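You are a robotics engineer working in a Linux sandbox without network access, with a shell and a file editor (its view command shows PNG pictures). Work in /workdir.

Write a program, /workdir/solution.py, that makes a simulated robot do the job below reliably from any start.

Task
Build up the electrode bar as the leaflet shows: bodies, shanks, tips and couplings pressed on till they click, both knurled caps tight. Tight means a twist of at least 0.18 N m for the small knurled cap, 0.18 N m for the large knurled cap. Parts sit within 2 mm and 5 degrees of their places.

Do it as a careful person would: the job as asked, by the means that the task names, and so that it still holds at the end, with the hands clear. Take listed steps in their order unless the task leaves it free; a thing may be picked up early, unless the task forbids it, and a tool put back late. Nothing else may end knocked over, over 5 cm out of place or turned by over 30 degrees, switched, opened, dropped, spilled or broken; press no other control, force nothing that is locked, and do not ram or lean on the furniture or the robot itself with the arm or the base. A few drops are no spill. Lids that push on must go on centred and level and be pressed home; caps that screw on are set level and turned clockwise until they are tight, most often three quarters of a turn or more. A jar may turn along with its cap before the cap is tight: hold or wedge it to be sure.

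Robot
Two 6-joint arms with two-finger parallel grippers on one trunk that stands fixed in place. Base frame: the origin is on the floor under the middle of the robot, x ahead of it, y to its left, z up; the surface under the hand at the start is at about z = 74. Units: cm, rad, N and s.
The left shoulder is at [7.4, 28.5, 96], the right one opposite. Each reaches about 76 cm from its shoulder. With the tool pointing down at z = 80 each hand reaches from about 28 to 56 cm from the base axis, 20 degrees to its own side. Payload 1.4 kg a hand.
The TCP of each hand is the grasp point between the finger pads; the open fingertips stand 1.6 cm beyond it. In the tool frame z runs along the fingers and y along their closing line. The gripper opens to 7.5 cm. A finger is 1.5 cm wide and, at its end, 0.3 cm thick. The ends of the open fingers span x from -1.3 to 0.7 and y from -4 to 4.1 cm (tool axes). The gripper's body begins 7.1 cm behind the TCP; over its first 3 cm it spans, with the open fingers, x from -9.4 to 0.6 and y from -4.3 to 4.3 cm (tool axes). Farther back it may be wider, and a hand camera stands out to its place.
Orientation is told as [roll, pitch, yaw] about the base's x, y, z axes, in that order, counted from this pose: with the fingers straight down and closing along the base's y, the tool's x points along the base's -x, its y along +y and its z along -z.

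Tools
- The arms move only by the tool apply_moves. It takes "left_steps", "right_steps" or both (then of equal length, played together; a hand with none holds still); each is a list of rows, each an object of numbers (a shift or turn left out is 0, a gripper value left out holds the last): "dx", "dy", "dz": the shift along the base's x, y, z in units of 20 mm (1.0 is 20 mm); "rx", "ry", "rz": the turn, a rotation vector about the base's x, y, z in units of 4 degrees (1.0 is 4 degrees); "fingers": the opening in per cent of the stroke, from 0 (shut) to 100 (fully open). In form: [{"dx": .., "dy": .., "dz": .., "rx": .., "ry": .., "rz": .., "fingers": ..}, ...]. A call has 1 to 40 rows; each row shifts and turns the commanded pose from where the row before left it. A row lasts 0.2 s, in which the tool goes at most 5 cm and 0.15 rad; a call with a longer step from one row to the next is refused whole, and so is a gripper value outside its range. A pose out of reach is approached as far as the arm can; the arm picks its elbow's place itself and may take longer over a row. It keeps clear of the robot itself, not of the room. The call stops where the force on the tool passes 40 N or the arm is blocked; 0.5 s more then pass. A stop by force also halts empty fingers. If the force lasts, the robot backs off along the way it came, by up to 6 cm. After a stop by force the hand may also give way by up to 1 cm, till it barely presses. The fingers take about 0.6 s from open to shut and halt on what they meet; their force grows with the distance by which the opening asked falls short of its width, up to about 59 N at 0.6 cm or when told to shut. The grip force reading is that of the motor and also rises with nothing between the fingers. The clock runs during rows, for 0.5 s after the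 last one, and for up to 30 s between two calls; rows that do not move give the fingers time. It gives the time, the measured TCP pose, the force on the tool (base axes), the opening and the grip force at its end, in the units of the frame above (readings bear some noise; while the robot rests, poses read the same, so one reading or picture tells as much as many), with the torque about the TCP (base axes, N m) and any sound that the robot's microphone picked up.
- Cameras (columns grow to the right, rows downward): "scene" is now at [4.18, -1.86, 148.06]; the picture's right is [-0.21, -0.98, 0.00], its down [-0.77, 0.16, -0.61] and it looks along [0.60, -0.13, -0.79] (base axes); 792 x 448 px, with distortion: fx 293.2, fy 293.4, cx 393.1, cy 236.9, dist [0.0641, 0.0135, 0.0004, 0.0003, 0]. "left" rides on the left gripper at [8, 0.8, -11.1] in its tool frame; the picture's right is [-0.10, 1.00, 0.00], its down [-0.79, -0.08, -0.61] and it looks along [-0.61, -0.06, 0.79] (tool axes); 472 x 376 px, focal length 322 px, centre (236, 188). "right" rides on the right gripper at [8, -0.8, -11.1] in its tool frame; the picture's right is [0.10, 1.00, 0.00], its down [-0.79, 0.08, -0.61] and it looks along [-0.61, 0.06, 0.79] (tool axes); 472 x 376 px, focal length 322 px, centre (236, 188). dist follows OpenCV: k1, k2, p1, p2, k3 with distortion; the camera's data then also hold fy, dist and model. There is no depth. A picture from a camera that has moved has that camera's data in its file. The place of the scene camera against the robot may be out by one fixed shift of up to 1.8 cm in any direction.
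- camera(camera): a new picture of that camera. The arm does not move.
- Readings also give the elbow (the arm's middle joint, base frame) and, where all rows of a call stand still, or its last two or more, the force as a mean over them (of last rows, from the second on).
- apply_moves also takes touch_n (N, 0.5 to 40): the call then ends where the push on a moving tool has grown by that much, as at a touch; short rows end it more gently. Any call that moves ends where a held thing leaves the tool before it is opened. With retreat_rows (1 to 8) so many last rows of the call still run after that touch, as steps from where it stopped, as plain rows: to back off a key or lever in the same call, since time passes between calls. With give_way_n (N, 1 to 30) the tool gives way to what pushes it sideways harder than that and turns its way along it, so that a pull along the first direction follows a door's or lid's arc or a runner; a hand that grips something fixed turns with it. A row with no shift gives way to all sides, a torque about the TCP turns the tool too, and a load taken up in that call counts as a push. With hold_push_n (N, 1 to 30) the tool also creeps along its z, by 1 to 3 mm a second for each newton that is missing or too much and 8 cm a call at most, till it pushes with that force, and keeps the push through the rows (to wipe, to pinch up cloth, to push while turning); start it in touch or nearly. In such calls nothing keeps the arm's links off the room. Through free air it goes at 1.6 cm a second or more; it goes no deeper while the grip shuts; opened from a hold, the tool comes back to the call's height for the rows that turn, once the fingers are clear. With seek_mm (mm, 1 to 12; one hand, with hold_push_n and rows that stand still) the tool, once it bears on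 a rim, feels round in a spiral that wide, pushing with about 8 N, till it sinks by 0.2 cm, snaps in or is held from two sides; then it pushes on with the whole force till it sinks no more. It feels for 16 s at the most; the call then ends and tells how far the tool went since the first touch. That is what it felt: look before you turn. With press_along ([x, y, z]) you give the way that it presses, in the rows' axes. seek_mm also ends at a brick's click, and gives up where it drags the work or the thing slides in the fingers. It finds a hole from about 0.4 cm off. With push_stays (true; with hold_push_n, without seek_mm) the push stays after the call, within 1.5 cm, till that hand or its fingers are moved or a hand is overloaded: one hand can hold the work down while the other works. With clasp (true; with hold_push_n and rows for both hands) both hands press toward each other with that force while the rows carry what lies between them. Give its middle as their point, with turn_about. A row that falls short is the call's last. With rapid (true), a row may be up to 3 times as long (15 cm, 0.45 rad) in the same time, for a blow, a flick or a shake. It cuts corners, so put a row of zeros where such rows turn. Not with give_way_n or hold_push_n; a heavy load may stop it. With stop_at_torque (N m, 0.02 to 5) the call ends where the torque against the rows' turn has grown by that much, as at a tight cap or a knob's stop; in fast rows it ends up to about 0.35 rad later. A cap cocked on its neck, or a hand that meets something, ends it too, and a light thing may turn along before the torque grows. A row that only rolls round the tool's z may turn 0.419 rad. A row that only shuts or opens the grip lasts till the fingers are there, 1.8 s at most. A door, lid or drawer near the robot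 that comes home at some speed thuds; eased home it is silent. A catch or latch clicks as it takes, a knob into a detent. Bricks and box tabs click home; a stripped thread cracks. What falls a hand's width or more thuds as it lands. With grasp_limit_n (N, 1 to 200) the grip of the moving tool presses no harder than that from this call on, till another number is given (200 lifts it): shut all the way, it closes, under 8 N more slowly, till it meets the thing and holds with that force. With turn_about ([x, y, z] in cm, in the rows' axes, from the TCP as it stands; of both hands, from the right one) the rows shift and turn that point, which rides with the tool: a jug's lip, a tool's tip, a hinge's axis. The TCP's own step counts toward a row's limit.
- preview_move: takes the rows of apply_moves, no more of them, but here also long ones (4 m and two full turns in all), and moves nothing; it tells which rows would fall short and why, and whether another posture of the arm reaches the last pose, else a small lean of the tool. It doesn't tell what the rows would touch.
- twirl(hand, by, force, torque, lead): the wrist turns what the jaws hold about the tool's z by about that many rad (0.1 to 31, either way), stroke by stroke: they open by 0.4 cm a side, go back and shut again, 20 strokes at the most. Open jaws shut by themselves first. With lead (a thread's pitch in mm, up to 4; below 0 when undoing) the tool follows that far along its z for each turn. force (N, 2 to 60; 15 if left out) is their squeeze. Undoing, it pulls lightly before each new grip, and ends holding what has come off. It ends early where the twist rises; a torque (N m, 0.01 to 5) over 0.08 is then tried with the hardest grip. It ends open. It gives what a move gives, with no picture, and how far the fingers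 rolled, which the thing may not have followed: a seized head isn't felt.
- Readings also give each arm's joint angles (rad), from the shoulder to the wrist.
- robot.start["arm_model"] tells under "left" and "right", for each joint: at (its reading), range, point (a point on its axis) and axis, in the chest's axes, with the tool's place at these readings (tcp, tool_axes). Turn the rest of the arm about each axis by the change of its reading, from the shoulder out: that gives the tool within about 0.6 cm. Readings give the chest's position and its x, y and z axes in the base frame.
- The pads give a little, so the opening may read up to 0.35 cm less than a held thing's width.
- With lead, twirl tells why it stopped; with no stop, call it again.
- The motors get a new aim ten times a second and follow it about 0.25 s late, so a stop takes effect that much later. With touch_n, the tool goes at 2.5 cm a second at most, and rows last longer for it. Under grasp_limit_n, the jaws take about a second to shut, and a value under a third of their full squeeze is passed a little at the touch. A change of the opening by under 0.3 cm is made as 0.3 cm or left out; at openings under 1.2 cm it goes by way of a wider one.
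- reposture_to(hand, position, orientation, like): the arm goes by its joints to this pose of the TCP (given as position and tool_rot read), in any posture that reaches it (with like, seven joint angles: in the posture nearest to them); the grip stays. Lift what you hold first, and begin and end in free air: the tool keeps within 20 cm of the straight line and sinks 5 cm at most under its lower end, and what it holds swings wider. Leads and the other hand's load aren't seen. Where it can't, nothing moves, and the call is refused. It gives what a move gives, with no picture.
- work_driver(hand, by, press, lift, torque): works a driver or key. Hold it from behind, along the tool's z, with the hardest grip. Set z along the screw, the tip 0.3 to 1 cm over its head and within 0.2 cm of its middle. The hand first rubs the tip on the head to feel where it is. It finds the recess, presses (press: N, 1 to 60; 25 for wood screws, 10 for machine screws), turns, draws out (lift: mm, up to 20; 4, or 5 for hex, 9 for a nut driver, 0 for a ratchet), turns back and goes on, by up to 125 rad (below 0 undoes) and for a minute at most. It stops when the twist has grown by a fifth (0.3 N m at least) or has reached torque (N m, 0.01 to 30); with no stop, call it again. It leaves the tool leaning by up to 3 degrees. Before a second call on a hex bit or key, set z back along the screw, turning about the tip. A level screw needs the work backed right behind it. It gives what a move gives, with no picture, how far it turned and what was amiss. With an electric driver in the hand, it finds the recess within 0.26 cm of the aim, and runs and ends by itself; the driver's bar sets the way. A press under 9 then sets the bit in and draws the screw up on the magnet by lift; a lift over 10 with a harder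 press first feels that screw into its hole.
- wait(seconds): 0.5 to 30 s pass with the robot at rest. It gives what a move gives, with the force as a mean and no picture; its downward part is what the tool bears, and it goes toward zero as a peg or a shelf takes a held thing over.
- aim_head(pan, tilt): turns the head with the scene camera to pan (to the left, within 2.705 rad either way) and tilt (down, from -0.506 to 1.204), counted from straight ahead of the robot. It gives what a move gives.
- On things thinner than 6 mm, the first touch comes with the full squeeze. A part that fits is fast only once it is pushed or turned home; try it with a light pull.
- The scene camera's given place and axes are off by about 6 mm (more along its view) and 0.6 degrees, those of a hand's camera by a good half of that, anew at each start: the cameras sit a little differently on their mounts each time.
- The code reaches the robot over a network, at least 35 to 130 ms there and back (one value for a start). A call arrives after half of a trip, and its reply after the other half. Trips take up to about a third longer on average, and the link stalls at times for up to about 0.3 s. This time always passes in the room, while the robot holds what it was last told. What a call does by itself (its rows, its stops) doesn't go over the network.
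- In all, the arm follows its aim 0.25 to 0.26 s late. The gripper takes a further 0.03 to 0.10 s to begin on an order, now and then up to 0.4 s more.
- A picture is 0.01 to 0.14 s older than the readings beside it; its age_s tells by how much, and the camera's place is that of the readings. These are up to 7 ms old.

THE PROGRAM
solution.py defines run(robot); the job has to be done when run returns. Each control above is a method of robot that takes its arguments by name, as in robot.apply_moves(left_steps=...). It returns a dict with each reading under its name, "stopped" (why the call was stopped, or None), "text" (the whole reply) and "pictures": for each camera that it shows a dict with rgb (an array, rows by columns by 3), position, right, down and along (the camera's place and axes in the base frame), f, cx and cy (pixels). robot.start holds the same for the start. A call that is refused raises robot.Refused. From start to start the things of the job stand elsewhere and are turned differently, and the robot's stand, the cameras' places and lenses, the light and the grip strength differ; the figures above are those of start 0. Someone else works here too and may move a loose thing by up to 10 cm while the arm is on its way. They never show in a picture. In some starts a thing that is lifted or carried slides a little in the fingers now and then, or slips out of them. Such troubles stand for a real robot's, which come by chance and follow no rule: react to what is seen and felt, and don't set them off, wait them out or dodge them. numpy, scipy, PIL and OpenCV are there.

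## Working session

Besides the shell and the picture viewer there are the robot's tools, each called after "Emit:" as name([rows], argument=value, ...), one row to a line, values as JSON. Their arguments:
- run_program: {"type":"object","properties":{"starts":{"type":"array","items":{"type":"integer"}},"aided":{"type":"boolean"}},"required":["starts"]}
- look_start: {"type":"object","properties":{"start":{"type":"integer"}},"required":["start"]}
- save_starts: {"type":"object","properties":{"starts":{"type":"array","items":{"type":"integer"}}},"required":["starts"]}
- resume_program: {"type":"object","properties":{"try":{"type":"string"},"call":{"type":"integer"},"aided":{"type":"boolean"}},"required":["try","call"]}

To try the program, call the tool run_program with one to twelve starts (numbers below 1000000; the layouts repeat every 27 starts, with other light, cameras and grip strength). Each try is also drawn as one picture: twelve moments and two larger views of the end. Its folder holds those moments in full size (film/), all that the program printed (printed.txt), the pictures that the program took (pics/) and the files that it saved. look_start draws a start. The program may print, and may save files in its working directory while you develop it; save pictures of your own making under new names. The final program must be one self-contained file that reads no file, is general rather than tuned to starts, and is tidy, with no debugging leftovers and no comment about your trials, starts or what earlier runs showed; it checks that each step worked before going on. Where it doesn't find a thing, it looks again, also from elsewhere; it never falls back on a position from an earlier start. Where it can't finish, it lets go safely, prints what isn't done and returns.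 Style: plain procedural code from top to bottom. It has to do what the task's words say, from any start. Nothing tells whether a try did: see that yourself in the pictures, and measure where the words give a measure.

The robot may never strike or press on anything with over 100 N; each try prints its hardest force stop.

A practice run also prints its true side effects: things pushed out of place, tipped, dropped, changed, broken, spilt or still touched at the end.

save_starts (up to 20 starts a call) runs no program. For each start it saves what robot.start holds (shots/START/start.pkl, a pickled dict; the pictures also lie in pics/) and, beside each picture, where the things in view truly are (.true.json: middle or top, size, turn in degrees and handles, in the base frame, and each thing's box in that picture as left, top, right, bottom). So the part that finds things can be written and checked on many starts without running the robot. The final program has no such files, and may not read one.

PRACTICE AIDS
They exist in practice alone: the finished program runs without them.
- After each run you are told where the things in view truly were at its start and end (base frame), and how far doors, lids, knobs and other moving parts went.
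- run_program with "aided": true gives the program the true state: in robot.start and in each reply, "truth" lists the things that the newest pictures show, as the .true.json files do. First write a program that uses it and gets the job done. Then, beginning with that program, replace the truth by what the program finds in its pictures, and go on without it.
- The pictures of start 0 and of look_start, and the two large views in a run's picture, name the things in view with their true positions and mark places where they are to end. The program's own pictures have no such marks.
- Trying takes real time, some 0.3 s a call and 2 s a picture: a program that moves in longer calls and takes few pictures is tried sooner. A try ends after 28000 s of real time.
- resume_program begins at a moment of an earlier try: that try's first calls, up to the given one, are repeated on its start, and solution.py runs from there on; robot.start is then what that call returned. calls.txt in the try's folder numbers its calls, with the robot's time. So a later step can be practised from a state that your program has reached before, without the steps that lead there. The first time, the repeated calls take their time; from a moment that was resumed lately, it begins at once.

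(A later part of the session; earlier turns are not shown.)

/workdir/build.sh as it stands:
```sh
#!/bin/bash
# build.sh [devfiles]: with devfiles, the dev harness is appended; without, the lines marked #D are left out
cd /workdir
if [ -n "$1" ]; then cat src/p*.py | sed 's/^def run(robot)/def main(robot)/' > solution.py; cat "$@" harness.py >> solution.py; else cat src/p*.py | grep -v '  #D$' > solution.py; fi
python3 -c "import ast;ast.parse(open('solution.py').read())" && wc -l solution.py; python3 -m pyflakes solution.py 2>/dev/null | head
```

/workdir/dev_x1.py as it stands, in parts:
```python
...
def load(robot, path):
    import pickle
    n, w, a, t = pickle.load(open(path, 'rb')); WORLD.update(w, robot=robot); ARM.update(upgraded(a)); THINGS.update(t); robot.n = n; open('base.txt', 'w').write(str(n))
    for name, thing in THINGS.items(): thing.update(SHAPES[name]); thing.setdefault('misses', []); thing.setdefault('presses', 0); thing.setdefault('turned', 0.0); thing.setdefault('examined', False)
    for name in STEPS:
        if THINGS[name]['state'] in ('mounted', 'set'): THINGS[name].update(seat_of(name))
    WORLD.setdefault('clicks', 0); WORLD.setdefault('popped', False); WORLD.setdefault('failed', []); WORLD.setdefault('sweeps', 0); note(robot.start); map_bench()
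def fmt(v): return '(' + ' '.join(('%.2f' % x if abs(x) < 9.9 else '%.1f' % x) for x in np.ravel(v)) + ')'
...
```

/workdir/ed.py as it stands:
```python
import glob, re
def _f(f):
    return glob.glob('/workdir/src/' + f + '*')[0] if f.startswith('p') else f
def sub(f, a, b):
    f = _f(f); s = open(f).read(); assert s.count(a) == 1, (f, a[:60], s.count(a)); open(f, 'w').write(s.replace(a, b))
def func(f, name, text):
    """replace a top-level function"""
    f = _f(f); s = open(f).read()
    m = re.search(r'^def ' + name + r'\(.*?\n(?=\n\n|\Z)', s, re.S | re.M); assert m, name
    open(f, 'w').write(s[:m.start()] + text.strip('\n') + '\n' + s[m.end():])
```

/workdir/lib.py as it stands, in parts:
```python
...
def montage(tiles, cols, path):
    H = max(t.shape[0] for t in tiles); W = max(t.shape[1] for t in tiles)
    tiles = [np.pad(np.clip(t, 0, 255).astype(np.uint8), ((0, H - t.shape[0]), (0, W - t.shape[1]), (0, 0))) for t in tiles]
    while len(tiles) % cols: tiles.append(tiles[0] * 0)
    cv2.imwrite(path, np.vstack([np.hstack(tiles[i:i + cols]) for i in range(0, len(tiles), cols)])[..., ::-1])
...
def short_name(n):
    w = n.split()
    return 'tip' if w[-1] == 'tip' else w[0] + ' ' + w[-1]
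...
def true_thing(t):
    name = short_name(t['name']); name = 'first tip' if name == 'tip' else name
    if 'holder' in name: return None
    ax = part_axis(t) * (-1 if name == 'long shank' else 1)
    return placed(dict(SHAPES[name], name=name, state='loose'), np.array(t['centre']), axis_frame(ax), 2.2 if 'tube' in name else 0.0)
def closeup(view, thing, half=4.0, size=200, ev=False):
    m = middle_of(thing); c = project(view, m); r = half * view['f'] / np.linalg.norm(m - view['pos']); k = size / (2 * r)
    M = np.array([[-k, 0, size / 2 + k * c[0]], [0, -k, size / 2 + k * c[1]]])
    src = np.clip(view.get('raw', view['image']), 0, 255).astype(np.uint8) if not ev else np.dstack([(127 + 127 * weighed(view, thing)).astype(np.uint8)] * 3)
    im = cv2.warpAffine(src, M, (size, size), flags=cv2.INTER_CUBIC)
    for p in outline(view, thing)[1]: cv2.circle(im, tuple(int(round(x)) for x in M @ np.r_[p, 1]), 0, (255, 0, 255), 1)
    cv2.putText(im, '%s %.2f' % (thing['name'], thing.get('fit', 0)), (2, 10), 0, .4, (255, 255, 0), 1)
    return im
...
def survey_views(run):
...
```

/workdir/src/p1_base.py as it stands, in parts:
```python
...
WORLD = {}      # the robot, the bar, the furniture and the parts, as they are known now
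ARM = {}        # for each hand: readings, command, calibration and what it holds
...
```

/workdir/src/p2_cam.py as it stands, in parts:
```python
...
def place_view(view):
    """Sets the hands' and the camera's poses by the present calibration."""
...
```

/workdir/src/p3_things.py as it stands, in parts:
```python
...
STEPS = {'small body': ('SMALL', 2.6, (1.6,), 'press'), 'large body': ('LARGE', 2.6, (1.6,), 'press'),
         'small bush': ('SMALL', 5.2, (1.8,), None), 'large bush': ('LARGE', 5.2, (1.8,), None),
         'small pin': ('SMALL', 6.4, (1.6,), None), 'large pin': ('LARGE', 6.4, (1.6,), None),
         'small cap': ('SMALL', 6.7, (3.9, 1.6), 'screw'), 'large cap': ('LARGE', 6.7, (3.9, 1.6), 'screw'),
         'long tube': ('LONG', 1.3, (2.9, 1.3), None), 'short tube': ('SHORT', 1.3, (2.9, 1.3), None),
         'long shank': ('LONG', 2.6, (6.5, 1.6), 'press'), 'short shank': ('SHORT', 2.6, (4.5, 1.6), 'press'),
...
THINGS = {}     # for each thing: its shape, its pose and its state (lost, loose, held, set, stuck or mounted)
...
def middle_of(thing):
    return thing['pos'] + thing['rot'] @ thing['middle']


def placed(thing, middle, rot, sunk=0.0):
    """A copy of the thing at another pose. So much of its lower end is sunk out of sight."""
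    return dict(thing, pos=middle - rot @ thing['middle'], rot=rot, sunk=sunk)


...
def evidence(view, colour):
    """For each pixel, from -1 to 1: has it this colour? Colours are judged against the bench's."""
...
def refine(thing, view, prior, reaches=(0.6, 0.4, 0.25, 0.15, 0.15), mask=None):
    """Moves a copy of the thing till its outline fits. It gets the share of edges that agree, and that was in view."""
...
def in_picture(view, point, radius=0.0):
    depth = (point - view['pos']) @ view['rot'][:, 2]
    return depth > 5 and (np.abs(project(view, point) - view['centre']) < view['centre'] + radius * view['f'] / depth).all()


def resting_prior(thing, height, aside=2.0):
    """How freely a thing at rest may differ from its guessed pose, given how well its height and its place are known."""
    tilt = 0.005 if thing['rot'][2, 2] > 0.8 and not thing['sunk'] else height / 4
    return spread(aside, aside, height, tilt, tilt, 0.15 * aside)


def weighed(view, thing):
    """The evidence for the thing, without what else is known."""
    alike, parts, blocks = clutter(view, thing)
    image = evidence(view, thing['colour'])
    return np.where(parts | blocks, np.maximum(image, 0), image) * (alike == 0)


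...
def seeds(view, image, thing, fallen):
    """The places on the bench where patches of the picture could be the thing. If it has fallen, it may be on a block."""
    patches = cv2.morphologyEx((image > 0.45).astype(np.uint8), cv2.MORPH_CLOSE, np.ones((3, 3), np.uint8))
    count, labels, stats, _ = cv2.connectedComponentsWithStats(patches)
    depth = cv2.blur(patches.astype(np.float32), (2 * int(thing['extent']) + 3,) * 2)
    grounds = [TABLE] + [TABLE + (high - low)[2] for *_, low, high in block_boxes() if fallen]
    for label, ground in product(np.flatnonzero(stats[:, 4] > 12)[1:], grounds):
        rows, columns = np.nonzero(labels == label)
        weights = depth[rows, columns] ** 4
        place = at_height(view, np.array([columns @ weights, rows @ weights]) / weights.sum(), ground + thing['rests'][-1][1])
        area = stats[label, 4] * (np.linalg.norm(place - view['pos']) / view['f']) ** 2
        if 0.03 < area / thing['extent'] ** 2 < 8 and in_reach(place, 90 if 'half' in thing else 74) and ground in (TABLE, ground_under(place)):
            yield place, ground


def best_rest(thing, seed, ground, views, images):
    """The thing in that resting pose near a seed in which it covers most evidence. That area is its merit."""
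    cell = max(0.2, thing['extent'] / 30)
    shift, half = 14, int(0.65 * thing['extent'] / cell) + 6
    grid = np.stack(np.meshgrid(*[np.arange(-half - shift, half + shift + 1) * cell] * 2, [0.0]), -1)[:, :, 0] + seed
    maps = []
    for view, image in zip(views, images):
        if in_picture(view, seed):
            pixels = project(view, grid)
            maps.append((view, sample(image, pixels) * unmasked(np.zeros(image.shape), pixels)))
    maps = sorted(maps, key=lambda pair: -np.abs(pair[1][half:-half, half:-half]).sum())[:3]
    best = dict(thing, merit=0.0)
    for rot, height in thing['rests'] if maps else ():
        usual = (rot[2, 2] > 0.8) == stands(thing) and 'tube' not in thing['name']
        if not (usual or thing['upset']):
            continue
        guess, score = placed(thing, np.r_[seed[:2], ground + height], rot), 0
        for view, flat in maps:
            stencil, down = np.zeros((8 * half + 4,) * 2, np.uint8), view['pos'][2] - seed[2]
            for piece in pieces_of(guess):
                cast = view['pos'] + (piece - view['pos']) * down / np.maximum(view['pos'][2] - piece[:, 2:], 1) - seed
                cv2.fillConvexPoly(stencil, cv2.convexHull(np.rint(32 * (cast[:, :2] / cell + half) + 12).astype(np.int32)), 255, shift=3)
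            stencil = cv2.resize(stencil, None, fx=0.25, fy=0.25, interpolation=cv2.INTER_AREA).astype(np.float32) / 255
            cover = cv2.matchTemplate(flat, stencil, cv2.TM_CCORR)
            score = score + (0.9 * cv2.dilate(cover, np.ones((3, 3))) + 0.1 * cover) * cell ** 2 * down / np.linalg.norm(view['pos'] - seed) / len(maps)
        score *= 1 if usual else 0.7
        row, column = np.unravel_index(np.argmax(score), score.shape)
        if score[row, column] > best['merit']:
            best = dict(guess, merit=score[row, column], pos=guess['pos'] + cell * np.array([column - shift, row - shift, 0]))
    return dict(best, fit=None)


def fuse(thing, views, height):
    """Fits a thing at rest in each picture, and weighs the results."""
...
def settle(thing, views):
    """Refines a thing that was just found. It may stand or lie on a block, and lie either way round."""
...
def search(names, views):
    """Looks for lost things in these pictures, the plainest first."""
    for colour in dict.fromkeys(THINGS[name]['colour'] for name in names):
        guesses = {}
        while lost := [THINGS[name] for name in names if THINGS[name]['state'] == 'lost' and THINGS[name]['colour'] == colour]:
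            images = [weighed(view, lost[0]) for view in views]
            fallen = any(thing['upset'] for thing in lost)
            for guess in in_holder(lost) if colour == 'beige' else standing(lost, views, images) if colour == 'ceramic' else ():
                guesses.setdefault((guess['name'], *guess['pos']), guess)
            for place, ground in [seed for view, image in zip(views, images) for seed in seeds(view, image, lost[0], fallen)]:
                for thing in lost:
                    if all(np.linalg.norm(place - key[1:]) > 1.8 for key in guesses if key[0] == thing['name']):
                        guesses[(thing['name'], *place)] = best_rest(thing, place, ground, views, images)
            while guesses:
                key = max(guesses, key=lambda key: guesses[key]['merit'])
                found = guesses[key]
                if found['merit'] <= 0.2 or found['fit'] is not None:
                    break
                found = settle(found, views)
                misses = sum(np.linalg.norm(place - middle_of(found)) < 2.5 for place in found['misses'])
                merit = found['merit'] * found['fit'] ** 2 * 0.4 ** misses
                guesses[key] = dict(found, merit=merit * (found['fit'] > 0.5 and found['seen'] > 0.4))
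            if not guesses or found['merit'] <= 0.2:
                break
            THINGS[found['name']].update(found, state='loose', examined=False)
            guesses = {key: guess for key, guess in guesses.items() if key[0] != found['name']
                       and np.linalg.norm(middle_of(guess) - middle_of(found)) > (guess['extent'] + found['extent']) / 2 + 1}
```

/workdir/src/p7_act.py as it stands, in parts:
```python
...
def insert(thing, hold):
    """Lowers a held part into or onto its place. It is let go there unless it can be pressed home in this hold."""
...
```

```bash
cd /workdir && cat > tmp/r44b.py <<'E'
import sys; sys.path.insert(0,'/workdir')
from lib import *
import lib
views, w, a, t = pickle.load(open('/workdir/tmp/r44_19.pkl','rb'))
WORLD.update(w); ARM.update(a); THINGS.update(t)
c = np.array([37.5,-5.7,75.2])
tiles=[]
for i,v in enumerate(views):
    if in_picture(v, c):
        th = placed(THINGS['small body'], c, np.eye(3)); th['fit']=i
        tiles += [closeup(v, th, 6), closeup(v, th, 6, ev=True)]
        im = weighed(v, THINGS['small body'])
        print(i, v['name'], fmt(v['pos']), [fmt(p) for p,g in seeds(v, im, THINGS['small body'], False) if np.linalg.norm(p-c)<8])
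montage(tiles, 6, '/workdir/tmp/m.png')
images = [weighed(v, THINGS['small body']) for v in views]
for v, im in zip(views, images):
    for p,g in seeds(v, im, THINGS['small body'], False):
        if np.linalg.norm(p-c)<8:
            for n in ('small body','short shank'):
                b = best_rest(THINGS[n], p, g, views, images); s = settle(b, views)
                print(n, fmt(p), fmt(middle_of(b)), fmt(b['rot'][:,2]), '%.2f'%b['merit'], '->', fmt(middle_of(s)), fmt(s['rot'][:,2]), '%.2f %.2f'%(s['fit'], s['seen']))
E
python3 tmp/r44b.py 2>&1 | cut -c1-300
```

```text
2 right (25.2 -13.4 94.8) ['(37.1 -5.54 75.3)']
4 right (50.6 -18.0 93.9) ['(38.6 -5.44 75.3)']
5 right (32.9 -53.0 94.1) ['(37.5 -5.22 75.3)']
6 right (60.9 -27.7 94.3) ['(38.5 -5.72 75.3)']
9 right (55.5 -36.0 94.9) ['(38.1 -5.72 75.3)']
10 right (43.6 -11.4 99.0) ['(38.5 -5.50 75.3)']
17 left (52.2 54.3 94.6) []
18 left (28.7 44.6 98.5) ['(37.1 -4.98 75.3)']
small body (37.1 -5.54 75.3) (37.1 -5.14 75.3) (-0.87 -0.50 0.00) 7.85 -> (36.2 -5.42 75.3) (0.76 0.65 -0.01) 0.46 1.00
short shank (37.1 -5.54 75.3) (37.1 -4.94 75.1) (-0.87 -0.50 0.00) 8.62 -> (36.5 -5.26 75.1) (0.79 0.61 -0.00) 0.35 1.00
small body (38.6 -5.44 75.3) (37.4 -5.24 75.3) (-0.97 -0.26 0.00) 8.07 -> (37.4 -5.24 75.3) (-0.97 -0.26 0.00) 0.29 1.00
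short shank (38.6 -5.44 75.3) (37.2 -4.84 75.1) (-0.87 -0.50 0.00) 8.70 -> (36.5 -5.26 75.1) (0.79 0.61 -0.00) 0.35 1.00
small body (37.5 -5.22 75.3) (37.1 -5.22 75.3) (-0.87 -0.50 0.00) 7.80 -> (36.1 -5.68 75.3) (0.77 0.63 -0.01) 0.50 1.00
short shank (37.5 -5.22 75.3) (37.3 -4.82 75.1) (-0.87 -0.50 0.00) 8.60 -> (36.5 -5.26 75.1) (0.79 0.61 -0.00) 0.36 1.00
small body (38.5 -5.72 75.3) (37.3 -5.32 75.3) (-0.97 -0.26 0.00) 7.47 -> (37.3 -5.32 75.3) (-0.97 -0.26 0.00) 0.31 1.00
short shank (38.5 -5.72 75.3) (37.1 -5.32 75.1) (-0.87 -0.50 0.00) 8.34 -> (36.5 -5.27 75.1) (0.79 0.61 -0.00) 0.35 1.00
small body (38.1 -5.72 75.3) (36.1 -5.92 75.3) (0.71 0.71 0.00) 7.50 -> (36.0 -5.91 75.3) (0.76 0.65 -0.00) 0.79 1.00
short shank (38.1 -5.72 75.3) (37.1 -5.32 75.1) (-0.87 -0.50 0.00) 8.34 -> (36.5 -5.26 75.1) (0.79 0.61 -0.00) 0.36 1.00
small body (38.5 -5.50 75.3) (37.5 -5.10 75.3) (-0.97 -0.26 0.00) 8.10 -> (37.5 -5.10 75.3) (-0.97 -0.26 0.00) 0.28 1.00
short shank (38.5 -5.50 75.3) (37.1 -4.90 75.1) (-0.87 -0.50 0.00) 8.70 -> (36.5 -5.26 75.1) (0.79 0.61 -0.00) 0.35 1.00
small body (37.1 -4.98 75.3) (37.1 -5.18 75.3) (-0.87 -0.50 0.00) 7.80 -> (36.1 -5.68 75.3) (0.77 0.63 -0.00) 0.49 1.00
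short shank (37.1 -4.98 75.3) (37.1 -4.98 75.1) (-0.87 -0.50 0.00) 8.57 -> (36.5 -5.26 75.1) (0.79 0.61 -0.00) 0.36 1.00
```

View /workdir/tmp/m.png

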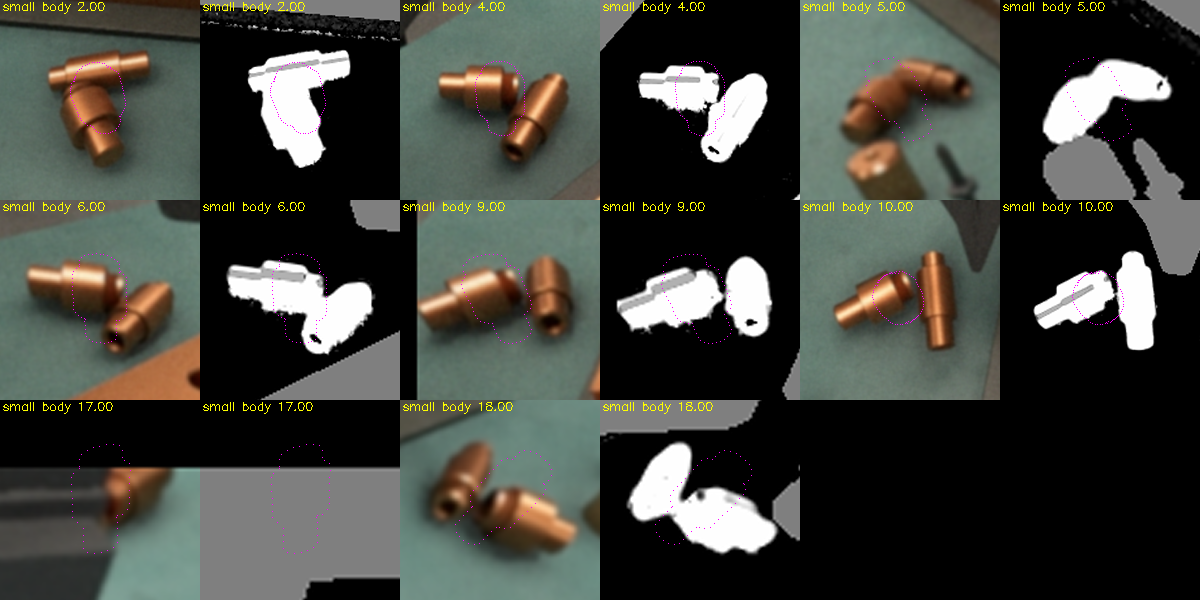

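```bash
cd /workdir && cat > tmp/sv.py <<'E'
import sys; sys.path.insert(0,'/workdir')
from lib import *
import time
for run in sys.argv[1:]:
    views, truth = survey_views(run)
    for v in views: place_view(v)
    for n in STEPS: THINGS[n].update(state='lost', pos=np.zeros(3), rot=np.eye(3), sunk=0.0, misses=[], upset=False)
    t0=time.time(); search(list(STEPS), views); dt=time.time()-t0
    out=[]
    for n in STEPS:
        t=THINGS[n]
        if t['state']=='lost': out.append(n+' LOST'); continue
        c=[u for u in truth if short_name(u['name'])==short_name(n)]
        if not c: continue
        e=min(np.linalg.norm(u['centre']-middle_of(t)) for u in c)
        if e>0.9: out.append('%s %.1f f%.2f'%(n,e,t['fit']))
    print(run, '%.1fs'%dt, 'minfit %.2f'%min(THINGS[n]['fit'] for n in STEPS if THINGS[n]['state']!='lost'), out, flush=True)
E
ls -d runs/0{2,3}*_start*/state_survey.pkl | wc -l; ls -d runs/0{2,3}*_start*/state_survey.pkl | sed 's#runs/##; s#/state.*##' | tr '\n' ' '
```

```text
44
025_start1 025_start2 025_start3 025_start5 027_start0 027_start10 027_start2 027_start4 027_start6 027_start7 027_start8 027_start9 028_start0 028_start11 028_start12 028_start14 028_start2 028_start4 028_start6 028_start7 033_start0 033_start12 033_start13 033_start14 033_start15 033_start16 033_start17 033_start2 033_start4 033_start6 033_start7 033_start9 037_start18 037_start19 037_start28 037_start29 037_start30 037_start32 037_start34 037_start35 037_start37 037_start38 037_start42 037_start44 
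```

```bash
cd /workdir && R=$(ls -d runs/0{33,37}_start*/state_survey.pkl | sed 's#runs/##; s#/state.*##' | tr '\n' ' '); python3 tmp/sv.py $R 2>&1 | tee tmp/sv_before.txt
```

```text
033_start0 11.5s minfit 0.77 []
033_start12 12.7s minfit 0.70 []
033_start13 14.9s minfit 0.82 []
033_start14 17.5s minfit 0.56 []
033_start15 19.6s minfit 0.62 ['large cap LOST', 'long tube 0.9 f0.62', 'second tip 1.0 f0.69']
033_start16 12.7s minfit 0.68 []
033_start17 14.5s minfit 0.70 []
033_start2 14.3s minfit 0.64 []
033_start4 15.6s minfit 0.59 []
033_start6 14.7s minfit 0.65 []
033_start7 15.7s minfit 0.81 []
033_start9 11.1s minfit 0.79 []
037_start18 13.7s minfit 0.62 []
037_start19 12.0s minfit 0.65 []
037_start28 9.0s minfit 0.66 ['long tube LOST']
037_start29 12.8s minfit 0.74 []
037_start30 10.0s minfit 0.74 ['long tube LOST']
037_start32 13.5s minfit 0.64 []
037_start34 12.2s minfit 0.84 []
037_start35 13.8s minfit 0.71 []
037_start37 11.0s minfit 0.68 []
037_start38 11.2s minfit 0.83 []
037_start42 11.8s minfit 0.68 []
037_start44 15.0s minfit 0.59 ['small body LOST', 'short shank LOST']
```

```bash
cd /workdir && cat > tmp/e1.py <<'E'
import sys; sys.path.insert(0,'/workdir')
from ed import *
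sub('p3', '''def best_rest(thing, seed, ground, views, images):
    """The thing in that resting pose near a seed in which it covers most evidence. That area is its merit."""''',
'''def best_rests(thing, seed, ground, views, images):
    """The thing in those unlike resting poses near a seed in which it covers most evidence. That area is their merit."""''')
sub('p3', '''    best = dict(thing, merit=0.0)
    for rot, height in''', '''    options = [dict(thing, merit=0.0, fit=None)]
    for rot, height in''')
sub('p3', '''        if score[row, column] > best['merit']:
            best = dict(guess, merit=score[row, column], pos=guess['pos'] + cell * np.array([column - shift, row - shift, 0]))
    return dict(best, fit=None)
''', '''        options.append(dict(guess, merit=score[row, column], fit=None, pos=guess['pos'] + cell * np.array([column - shift, row - shift, 0])))
    best = []
    for option in sorted(options, key=lambda option: -option['merit']):
        alike = [np.linalg.norm(middle_of(option) - middle_of(other)) < 1.5 and abs(option['rot'][:, 2] @ other['rot'][:, 2]) > 0.8 for other in best]
        if not best or option['merit'] > 0.7 * best[0]['merit'] and not any(alike):
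            best.append(option)
    return best[:4]
''')
sub('p3', '''guesses.setdefault((guess['name'], *guess['pos']), guess)''', '''guesses.setdefault((guess['name'], 0, *guess['pos']), guess)''')
sub('p3', '''                    if all(np.linalg.norm(place - key[1:]) > 1.8 for key in guesses if key[0] == thing['name']):
                        guesses[(thing['name'], *place)] = best_rest(thing, place, ground, views, images)''',
'''                    if all(np.linalg.norm(place - key[2:]) > 1.8 for key in guesses if key[0] == thing['name']):
                        for rank, guess in enumerate(best_rests(thing, place, ground, views, images)):
                            guesses[(thing['name'], rank, *place)] = guess''')
sub('p3', "count, labels, stats, _ = cv2", "_, labels, stats, _ = cv2")
E
python3 tmp/e1.py; R=$(ls -d runs/0{33,37}_start*/state_survey.pkl | sed 's#runs/##; s#/state.*##' | tr '\n' ' '); python3 tmp/sv.py $R 2>&1 | tee tmp/sv_after.txt
```

```text
033_start0 11.2s minfit 0.77 []
033_start12 12.2s minfit 0.70 []
033_start13 16.2s minfit 0.82 []
033_start14 19.2s minfit 0.56 []
033_start15 23.7s minfit 0.62 ['large cap LOST', 'long tube 0.9 f0.62', 'second tip 1.0 f0.69']
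033_start16 15.5s minfit 0.68 []
033_start17 17.9s minfit 0.70 []
033_start2 16.6s minfit 0.64 []
033_start4 18.3s minfit 0.59 []
033_start6 18.0s minfit 0.65 []
033_start7 18.0s minfit 0.81 []
033_start9 13.2s minfit 0.79 []
037_start18 16.1s minfit 0.62 []
037_start19 13.5s minfit 0.65 []
037_start28 10.3s minfit 0.66 ['long tube LOST']
037_start29 17.9s minfit 0.74 []
037_start30 12.6s minfit 0.74 ['long tube LOST']
037_start32 15.9s minfit 0.64 []
037_start34 13.6s minfit 0.84 []
037_start35 15.8s minfit 0.71 []
037_start37 13.0s minfit 0.68 []
037_start38 13.1s minfit 0.83 []
037_start42 13.0s minfit 0.68 []
037_start44 19.8s minfit 0.59 []
```

```bash
cd /workdir && cat > tmp/sv2.py <<'E'
import sys; sys.path.insert(0,'/workdir')
from lib import *
tiles=[]
for run,name in [('033_start15','large cap'),('037_start28','long tube'),('037_start30','long tube')]:
    views, truth = survey_views(run)
    for v in views: place_view(v)
    THINGS[name]['state']='lost'
    u=[u for u in truth if short_name(u['name'])==name][0]; th=true_thing(u); th['misses']=[]; th['upset']=False
    print(run, u['centre'], 'fuse', fuse(th, views, 0.05)['fit'])
    k=0
    for v in views:
        if in_picture(v, middle_of(th)) and k<4:
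            f=refine(th, v, resting_prior(th,0.05)); k+=1
            tiles += [closeup(v, f, 6,150), closeup(v, f, 6,150, ev=True)]
    while len(tiles)%8: tiles.append(tiles[0]*0)
montage(tiles, 8, '/workdir/tmp/m.png')
E
python3 tmp/sv2.py
```

```text
033_start15 [70.1, -28.5, 75.4] fuse 0.46032845104003883
037_start28 [44.2, 20.0, 78.5] fuse 0.28124971875028126
037_start30 [36.1, 18.9, 78.5] fuse 0.0
```

View /workdir/tmp/m.png

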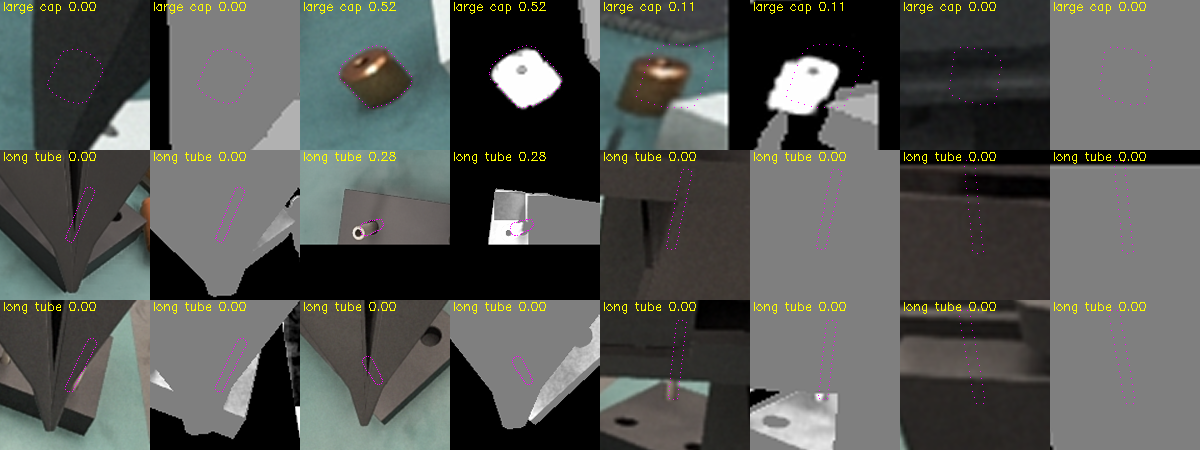

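```bash
cd /workdir && ./build.sh dev_x1.py dev_m.py && cat src/p4_room.py | head -80
```

```text
2391 solution.py


# ---------------------------------------------------------------------------------------------- room to move

MAP_CORNER, MAP_CELL, MAP_SIZE = np.array([10.0, -85.0]), 0.2, (450, 800)
MAP_RINGS = np.array([0, 0.2, 0.4, 0.6, 1.0, 1.4, 2.0])


def surface(piece, spacing):
    """Points spread over a convex piece."""
    shares = np.array([(i, j, 12 - i - j) for i in range(13) for j in range(13 - i)]) / 12
    points = np.vstack([piece, (shares @ piece[ConvexHull(piece).simplices]).reshape(-1, 3)])
    kept = []
    while len(points):
        kept.append(points[0])
        points = points[np.linalg.norm(points - points[0], axis=1) > 0.8 * spacing]
    return np.array(kept)


def hand_point_table():
    """Points on the shut hand: x, y, z, the side to which they open, and the room that they need."""
    rows = []
    for i, piece in enumerate(hand_pieces(0, True)):
        spacing, margin = (0.55, 0.12) if i < 2 else (1.2, 0.4) if i < 4 or i > 8 else (2.0, 0.7)
        rows += [(*point, (1 - 2 * (i % 2)) * (i < 6), margin) for point in surface(piece, spacing)]
    return np.array(rows)


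HAND_POINTS = hand_point_table()


def hand_points(gap):
    return HAND_POINTS[:, :3] + np.multiply.outer(gap, np.outer(HAND_POINTS[:, 3], [0, 0.5, 0])), HAND_POINTS[:, 4]


def carried(pos, rot, points):
    """Points given in a frame, for one pose of it or an array of poses."""
    return pos[..., None, :] + points @ np.swapaxes(rot, -1, -2)


def map_bench(without=()):
    """Maps the height of all that stands on the bench, and the highest within some distances."""
    heights = np.zeros(MAP_SIZE, np.float32)
    standing = [thing for thing in THINGS.values() if thing['state'] not in ('lost', 'held') and thing['name'] not in without]
    for piece in bar_pieces() + [piece for thing in standing for piece in pieces_of(dict(thing, sunk=0.0))]:
        cells = (piece[:, :2] - MAP_CORNER) / MAP_CELL
        low, high = np.clip([np.floor(cells.min(0)), np.ceil(cells.max(0)) + 1], 0, MAP_SIZE).astype(int)
        places = np.stack(np.meshgrid(*map(np.arange, low, high), indexing='ij'), -1) * MAP_CELL + MAP_CORNER
        sides, faces = ConvexHull(piece[:, :2]).equations, ConvexHull(piece).equations
        faces = faces[faces[:, 2] > 0.05]
        inside = (places @ sides[:, :2].T + sides[:, 2] < 0.05).all(-1)
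        top = ((places @ faces[:, :2].T + faces[:, 3]) / -faces[:, 2]).min(-1)
        window = heights[low[0]:high[0], low[1]:high[1]]
        window[:] = np.maximum(window, top * inside)
    WORLD['heights'] = np.stack([grown(heights, round(ring / MAP_CELL)) for ring in MAP_RINGS], -1)


def heights_at(points):
    index = np.clip(np.rint((points[..., :2] - MAP_CORNER) / MAP_CELL).astype(int), 0, np.array(MAP_SIZE) - 1)
    return index[..., 0], index[..., 1]


def in_sight(points, eyes):
    """Which points are not hidden from these eyes by what stands on the bench."""
    between = [points + step * unit(eyes - points) for step in (1.5, 3, 5)]
    return np.all([on_ray[..., 2] > WORLD['heights'][(*heights_at(on_ray), 0)] for on_ray in between], axis=0)


def room_of(points, margins):
    """For each point, how much more room it has than it needs: to the things, and to the bench."""
    rows, columns = heights_at(points)
    near = points[..., 2] < WORLD['heights'][rows, columns, -1] + 2
    above = points[near][:, 2:] - WORLD['heights'][rows[near], columns[near]]
    distance = np.full(near.shape, 2.0)
    distance[near] = np.hypot(np.maximum(above, 0), np.r_[0, MAP_RINGS[1:] + MAP_RINGS[:-1]] / 2).min(1) + 0.3 * np.minimum(above[:, 0], 0)
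    return np.array([distance, points[..., 2] - TABLE]) - margins


def hand_room(pos, rot, gap, load=None):
    points, margins = hand_points(gap)
```

Emit:
resume_program(try="037_start44", call=78, aided=true)

```text
start 44: the program ran to its end; ended at 577 s after 304 calls; force stops 0; side effects: none; picture: runs/046_start44/film.png
truly, at the start (base frame, cm): long water tube middle [48.4, 27.9, 78.5], turned -91.0 degrees; short water tube middle [54.4, 27.8, 77.5], turned -91.0 degrees; small insulating bush middle [56.2, 3.7, 75.4], turned 105.0 degrees; small ceramic pin middle [36.7, -19.3, 76.1], turned 176.0 degrees; large insulating bush middle [31.9, -22.5, 75.4], turned 119.0 degrees; large ceramic pin middle [35.0, -32.8, 76.1], turned -125.0 degrees; long copper shank middle [55.9, -6.8, 75.1], turned -35.0 degrees; domed welding tip middle [60.9, -4.9, 75.1], turned -72.0 degrees; short copper shank middle [39.5, -5.2, 75.1], turned -160.0 degrees; domed welding tip middle [59.8, -15.5, 75.1], turned 163.0 degrees; small electrode body middle [36.1, -6.1, 75.3], turned -50.0 degrees; small knurled cap middle [34.4, -14.5, 75.4], turned -172.0 degrees; large electrode body middle [40.2, -34.6, 75.7], turned -91.0 degrees; large knurled cap middle [45.7, -19.3, 75.4], turned 117.0 degrees; blue water coupling middle [31.8, 18.2, 75.0], turned 90.0 degrees; red water coupling middle [61.3, 9.4, 75.0], turned -147.0 degrees
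truly, at the end (base frame, cm): long water tube middle [48.4, 27.9, 78.5], turned -91.0 degrees; short water tube middle [54.4, 27.8, 77.5], turned -91.0 degrees; small insulating bush middle [56.2, 3.7, 75.4], turned 105.0 degrees; small ceramic pin middle [36.7, -19.3, 76.1], turned 176.0 degrees; large insulating bush middle [31.9, -22.5, 75.4], turned 119.0 degrees; large ceramic pin middle [42.4, -13.5, 74.9], turned -15.0 degrees; long copper shank middle [55.9, -6.8, 75.1], turned -35.0 degrees; domed welding tip middle [60.9, -4.9, 75.1], turned -72.0 degrees; short copper shank middle [39.5, -5.2, 75.1], turned -160.0 degrees; domed welding tip middle [59.8, -15.5, 75.1], turned 163.0 degrees; small electrode body middle [48.0, 2.2, 78.8], turned 91.0 degrees; small knurled cap middle [34.4, -14.5, 75.4], turned -172.0 degrees; large electrode body middle [40.2, -34.6, 75.7], turned -91.0 degrees; large knurled cap middle [45.7, -19.3, 75.4], turned 117.0 degrees; blue water coupling middle [48.0, 12.7, 79.2], turned -145.0 degrees; red water coupling middle [61.3, 9.4, 75.0], turned -147.0 degrees
```

```bash
cd /workdir; cat runs/046_start44/out.txt | grep -v resync | cut -c1-170
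```

```text
  examine (36.0 -5.88 75.3) fit 0.80 seen 0.97 lead 0.47 T[-0.12 0.22 -0.01 t90/90] #119
  take 0.83 0.84 (-0.15 -0.18 -0.28) T[-0.27 0.04 -0.29 t91/90] #126
  #132 shut 2.56 err (-0.01 0.08 -0.04) 0.2deg gap 2.51
  held 0.83 (0.14 -0.03 -0.18) 0.2deg T[-0.21 0.13 -0.16 t90/90] #134 
   !! #141 t=207.9 apply_moves {} ["left hand out of reach, approached as far as the arm can: row 1 (row 1: the arm can't take that pose from this posture; short by 2.4 c
FOUND (40.3 -11.1 75.3) T[-0.09 0.25 -0.02 t90/90]
  examine (31.8 18.6 75.0) fit 0.93 seen 1.00 lead 0.26 T[-0.02 0.36 -0.02 t90/90] #152
  take 0.90 0.95 (-0.06 0.09 -0.07) T[-0.08 0.44 -0.09 t90/90] #158
  #163 shut 1.96 err (0.14 -0.14 0.02) 0.4deg gap 1.86
  held 0.77 (-0.08 -0.01 0.05) -0.3deg T[-0.12 0.33 -0.11 t89/90] #165 
   !! #166 t=246.9 apply_moves {} ['left hand out of reach, approached as far as the arm can: row 6 (row 6: joint 4 at its end (1 is at the shoulder); short by 1.2 cm and
   !! #168 t=250.3 apply_moves {} ['left hand out of reach, approached as far as the arm can: row 9 (row 9: joint 4 at its end (1 is at the shoulder); short by 1.0 cm and
   !! #169 t=251.1 apply_moves {} ['left hand out of reach, approached as far as the arm can: row 1 (row 1: joint 4 at its end (1 is at the shoulder); short by 1.4 cm and
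   !! #172 t=254.2 apply_moves {} ['left hand out of reach, approached as far as the arm can: row 2 (row 2: joint 4 at its end (1 is at the shoulder); short by 1.0 cm and
FOUND (50.3 25.6 77.8) T[0.34 0.31 -0.02 t90/90]
  examine (34.9 -32.6 76.1) fit 0.79 seen 1.00 lead 1.00 T[-0.10 0.24 -0.01 t0/0] #180
  take 0.87 0.85 (-0.03 -0.12 0.03) T[-0.13 0.12 0.02 t0/0] #184
  #188 shut 0.98 err (-0.07 0.03 -0.15) 0.1deg gap 0.84
  held 0.58 (-0.09 0.01 0.01) 0.2deg T[-0.05 0.06 -0.06 t0/1] #190 
FOUND (51.6 -15.2 76.9) T[3.58 -2.21 -3.42 t0/0]
== small body t 290.6
  examine (40.3 -11.1 75.3) fit 0.91 seen 1.00 lead 0.51 T[0.02 0.22 -0.02 t90/90] #202
  examine (40.3 -11.1 75.3) fit 0.86 seen 1.00 lead 0.45 T[-0.01 0.21 -0.02 t90/90] #205
  plan 5.4 r s112 l2.3 c0.2 yaw40 -> r s112 l2.3 c0.2 yaw90 (36.0 3.00 75.3)
  take 0.92 0.91 (-0.09 0.04 0.01) T[-0.10 0.25 -0.01 t90/90] #209
  #217 shut 2.56 err (-0.10 0.01 -0.07) 0.3deg gap 2.51
  held 0.91 (0.07 -0.02 0.04) 0.2deg T[-0.12 0.21 -0.02 t89/89] #219 
  plan 5.2 r sinf l0.0 c0.2 yaw39 -> r sinf l0.0 c0.1 yaw90 (36.0 3.00 75.3)
  held 0.95 (-0.02 0.01 0.05) -0.0deg T[-0.09 0.37 0.03 t90/90] #222 
  #224 down err (-0.16 -0.15 -0.08) 0.4deg gap 2.51
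  examine (36.0 2.72 75.3) fit 0.80 seen 1.00 lead 0.34 T[0.08 0.32 -0.02 t90/90] #233
  plan 2.7 l s-40 l3.3 c1.5 yaw-91 -> l s-40 l3.3 c1.3 yaw80 
  take 0.84 0.92 (-0.24 -0.04 -0.03) T[-0.16 0.27 -0.05 t92/90] #237
  #243 shut 2.56 err (0.13 0.00 -0.03) 0.3deg gap 2.48
  held 0.76 (-0.09 -0.00 0.09) 1.0deg T[-0.21 0.02 -0.03 t90/90] #245 
  plan 0.4 l sinf l0.0 c0.8 yaw-91 -> l sinf l0.0 c0.4 yaw80 
  seat (0.00 -0.05 0.04) (-0.11 0.21)
  held 0.99 (-0.12 -0.02 0.13) 0.5deg T[0.06 0.19 -0.38 t0/1] #250 
  peck 1.6 (0.00 -0.05) from (-0.05 0.03 2.14) to (-0.02 0.03 1.04) F (-2.50 0.70 0.80)
  in (-0.12 -0.18 1.01) F (-2.30 3.50 4.60)
  left T[0.07 0.19 -0.14 t0/0]
  over (0.71 0.93 0.86 0.72 0.40 0.48 0.34 0.50) 1.00 (-0.03 0.00 0.02) T[0.07 0.19 -0.14 t0/0] #263
  #266 shut 2.56 err (-0.04 -0.00 -0.12) 0.3deg gap 2.51
  lever 4.5 reach 53.2
  press 10 (1.20 2.90 9.70) (0.01 0.03 0.04) moved (-0.05 -0.04 -0.32)
   !! #268 t=402.4 apply_moves {} ['heard: snap']
  press 15 (-0.50 -1.80 13.1) (0.05 -0.02 0.00) moved (-0.21 -0.07 -0.58)
  left T[0.07 0.19 -0.04 t0/0]
== blue coupling t 407.1
  examine (50.2 25.7 77.8) fit 0.89 seen 0.94 lead 0.26 T[0.16 0.44 -0.01 t90/90] #279
  examine (50.2 25.8 77.8) fit 0.93 seen 1.00 lead 0.20 T[0.20 0.47 0.00 t90/90] #282
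  plan 5.8 l s90 l2.2 c0.7 yaw-90 -> l s90 l2.2 c0.2 yaw-120 (36.0 15.0 75.0)
  take 0.98 0.84 (-0.03 0.03 0.00) T[0.17 0.50 0.01 t90/90] #286
  #290 shut 1.96 err (0.17 -0.01 0.06) 0.4deg gap 1.86
  held 0.70 (-0.05 0.00 0.18) -0.5deg T[0.20 0.43 -0.02 t89/90] #292 
  plan 4.9 l sinf l0.0 c0.0 yaw-90 -> l sinf l0.0 c0.0 yaw-120 (36.0 15.0 75.0)
  held 0.82 (-0.04 -0.01 0.06) -0.5deg T[-0.09 0.22 -0.13 t89/90] #295 
  #298 down err (-0.19 0.27 -0.18) 0.3deg gap 1.86
  examine (35.4 15.6 75.0) fit 0.98 seen 1.00 lead 0.30 T[0.01 0.30 -0.02 t90/90] #305
  plan 2.6 l s55 l3.0 c1.1 yaw-120 -> l s55 l3.0 c1.5 yaw-0 
  take 0.93 0.96 (-0.12 -0.01 -0.06) T[-0.12 0.29 -0.08 t90/90] #309
  #313 shut 1.96 err (0.08 0.01 -0.04) 0.2deg gap 1.86
  held 0.78 (-0.00 -0.01 0.06) -0.4deg T[-0.14 0.31 -0.13 t89/90] #315 
  plan 0.9 l sinf l0.0 c0.4 yaw-120 -> l sinf l0.0 c0.9 yaw-0 
  seat (-0.02 0.05 -0.02) (-0.27 -0.17)
  held 0.84 (-0.08 -0.01 0.15) 0.6deg T[0.18 0.28 0.02 t1/1] #318 
  peck 1.35 (-0.02 0.65) from (0.00 -0.00 1.90) to (0.57 -0.17 1.32) F (0.50 -0.20 8.50)
  held 0.82 (-0.03 -0.01 0.03) 0.6deg T[0.27 0.32 0.07 t2/3] #328 
  peck 1.35 (-0.02 0.05) from (-0.08 0.04 1.78) to (-0.04 0.16 0.87) F (1.90 -0.90 6.20)
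  in (-0.04 0.16 0.87) F (1.90 -0.90 6.20)
  left T[0.23 0.19 -1.10 t0/2]
  over (0.42 0.41 0.44 0.51 0.97 0.93 0.38) 1.00 (0.02 0.02 0.01) T[0.23 0.19 -1.10 t0/2] #344
  #347 shut 1.96 err (-0.07 0.01 -0.14) 0.4deg gap 1.86
  lever 0.2 reach 45.1
  press 10 (-1.30 0.20 8.30) (-0.05 -0.14 -0.04) moved (-0.16 -0.03 -0.58)
  press 15 (-0.80 0.60 12.9) (-0.07 -0.26 -0.02) moved (-0.18 0.02 -0.65)
  press 19 (0.70 0.00 15.6) (-0.14 -0.26 0.02) moved (-0.26 0.05 -0.74)
  press 23 (1.10 0.00 20.2) (-0.22 -0.24 -0.01) moved (-0.32 0.05 -0.92)
  press 27 (1.60 -0.50 23.9) (-0.28 -0.32 0.03) moved (-0.55 0.12 -1.05)
  press 30 (0.50 0.10 26.4) (-0.35 -0.41 0.02) moved (-0.59 0.15 -1.08)
  press 33 (1.00 0.00 28.5) (-0.39 -0.48 0.01) moved (-0.78 0.22 -1.46)
   !! #355 t=537.3 apply_moves {} ['stopped in row 5 (left hand): the arm was blocked (hand on something outside); the commanded pose is now the measured one']
  press 36 (8.20 -3.20 1.80) (-0.12 0.10 0.04) moved (-0.09 -0.09 -0.89)
  left T[0.13 0.19 -0.20 t0/1]
  TROUBLE the blue coupling didn't click 359
  over (0.82 1.00 1.00 0.40 0.31 0.27 0.20) 1.00 (0.07 0.03 0.07) T[0.13 0.19 -0.20 t0/1] #360
  over (0.45 0.37 0.89 0.74 0.33 0.27 0.22) 1.00 (0.01 -0.01 -0.00) T[0.13 0.19 -0.20 t0/1] #365
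  #369 shut 1.96 err (0.07 -0.03 0.01) 0.2deg gap 1.86
  lever 0.2 reach 45.5
  press 10 (-1.20 0.40 8.80) (-0.08 -0.16 -0.02) moved (-0.03 0.15 0.00)
   !! #371 t=559.0 apply_moves {} ['heard: snap']
  press 15 (0.40 0.80 13.7) (-0.16 -0.24 -0.08) moved (-0.13 0.14 -0.21)
  left T[0.13 0.29 -0.00 t0/1]
  examine (51.6 -15.2 76.1) fit 0.30 seen 1.00 lead 1.00 T[9.18 -1.71 1.19 t0/86] #382
  bred rate_grips left cost 2.5 reach 1.50 room 0.19 depth 0.50 width 1.7 (-121.2 0.29 29.5) (2.79 -0.02 0.50)
  bred rate_grips right cost 2.6 reach 2.05 room 0.22 depth 0.47 width 1.7 (58.6 4.29 -30.7) (2.92 -0.37 0.47)
2.5 l snan l2.8 c2.5 yaw-121 -> l s-55 l3.0 c3.9 yaw80 
real 477 cpu 29
```

```bash
cd /workdir && ./build.sh dev_x1.py
```

```text
2363 solution.py
```

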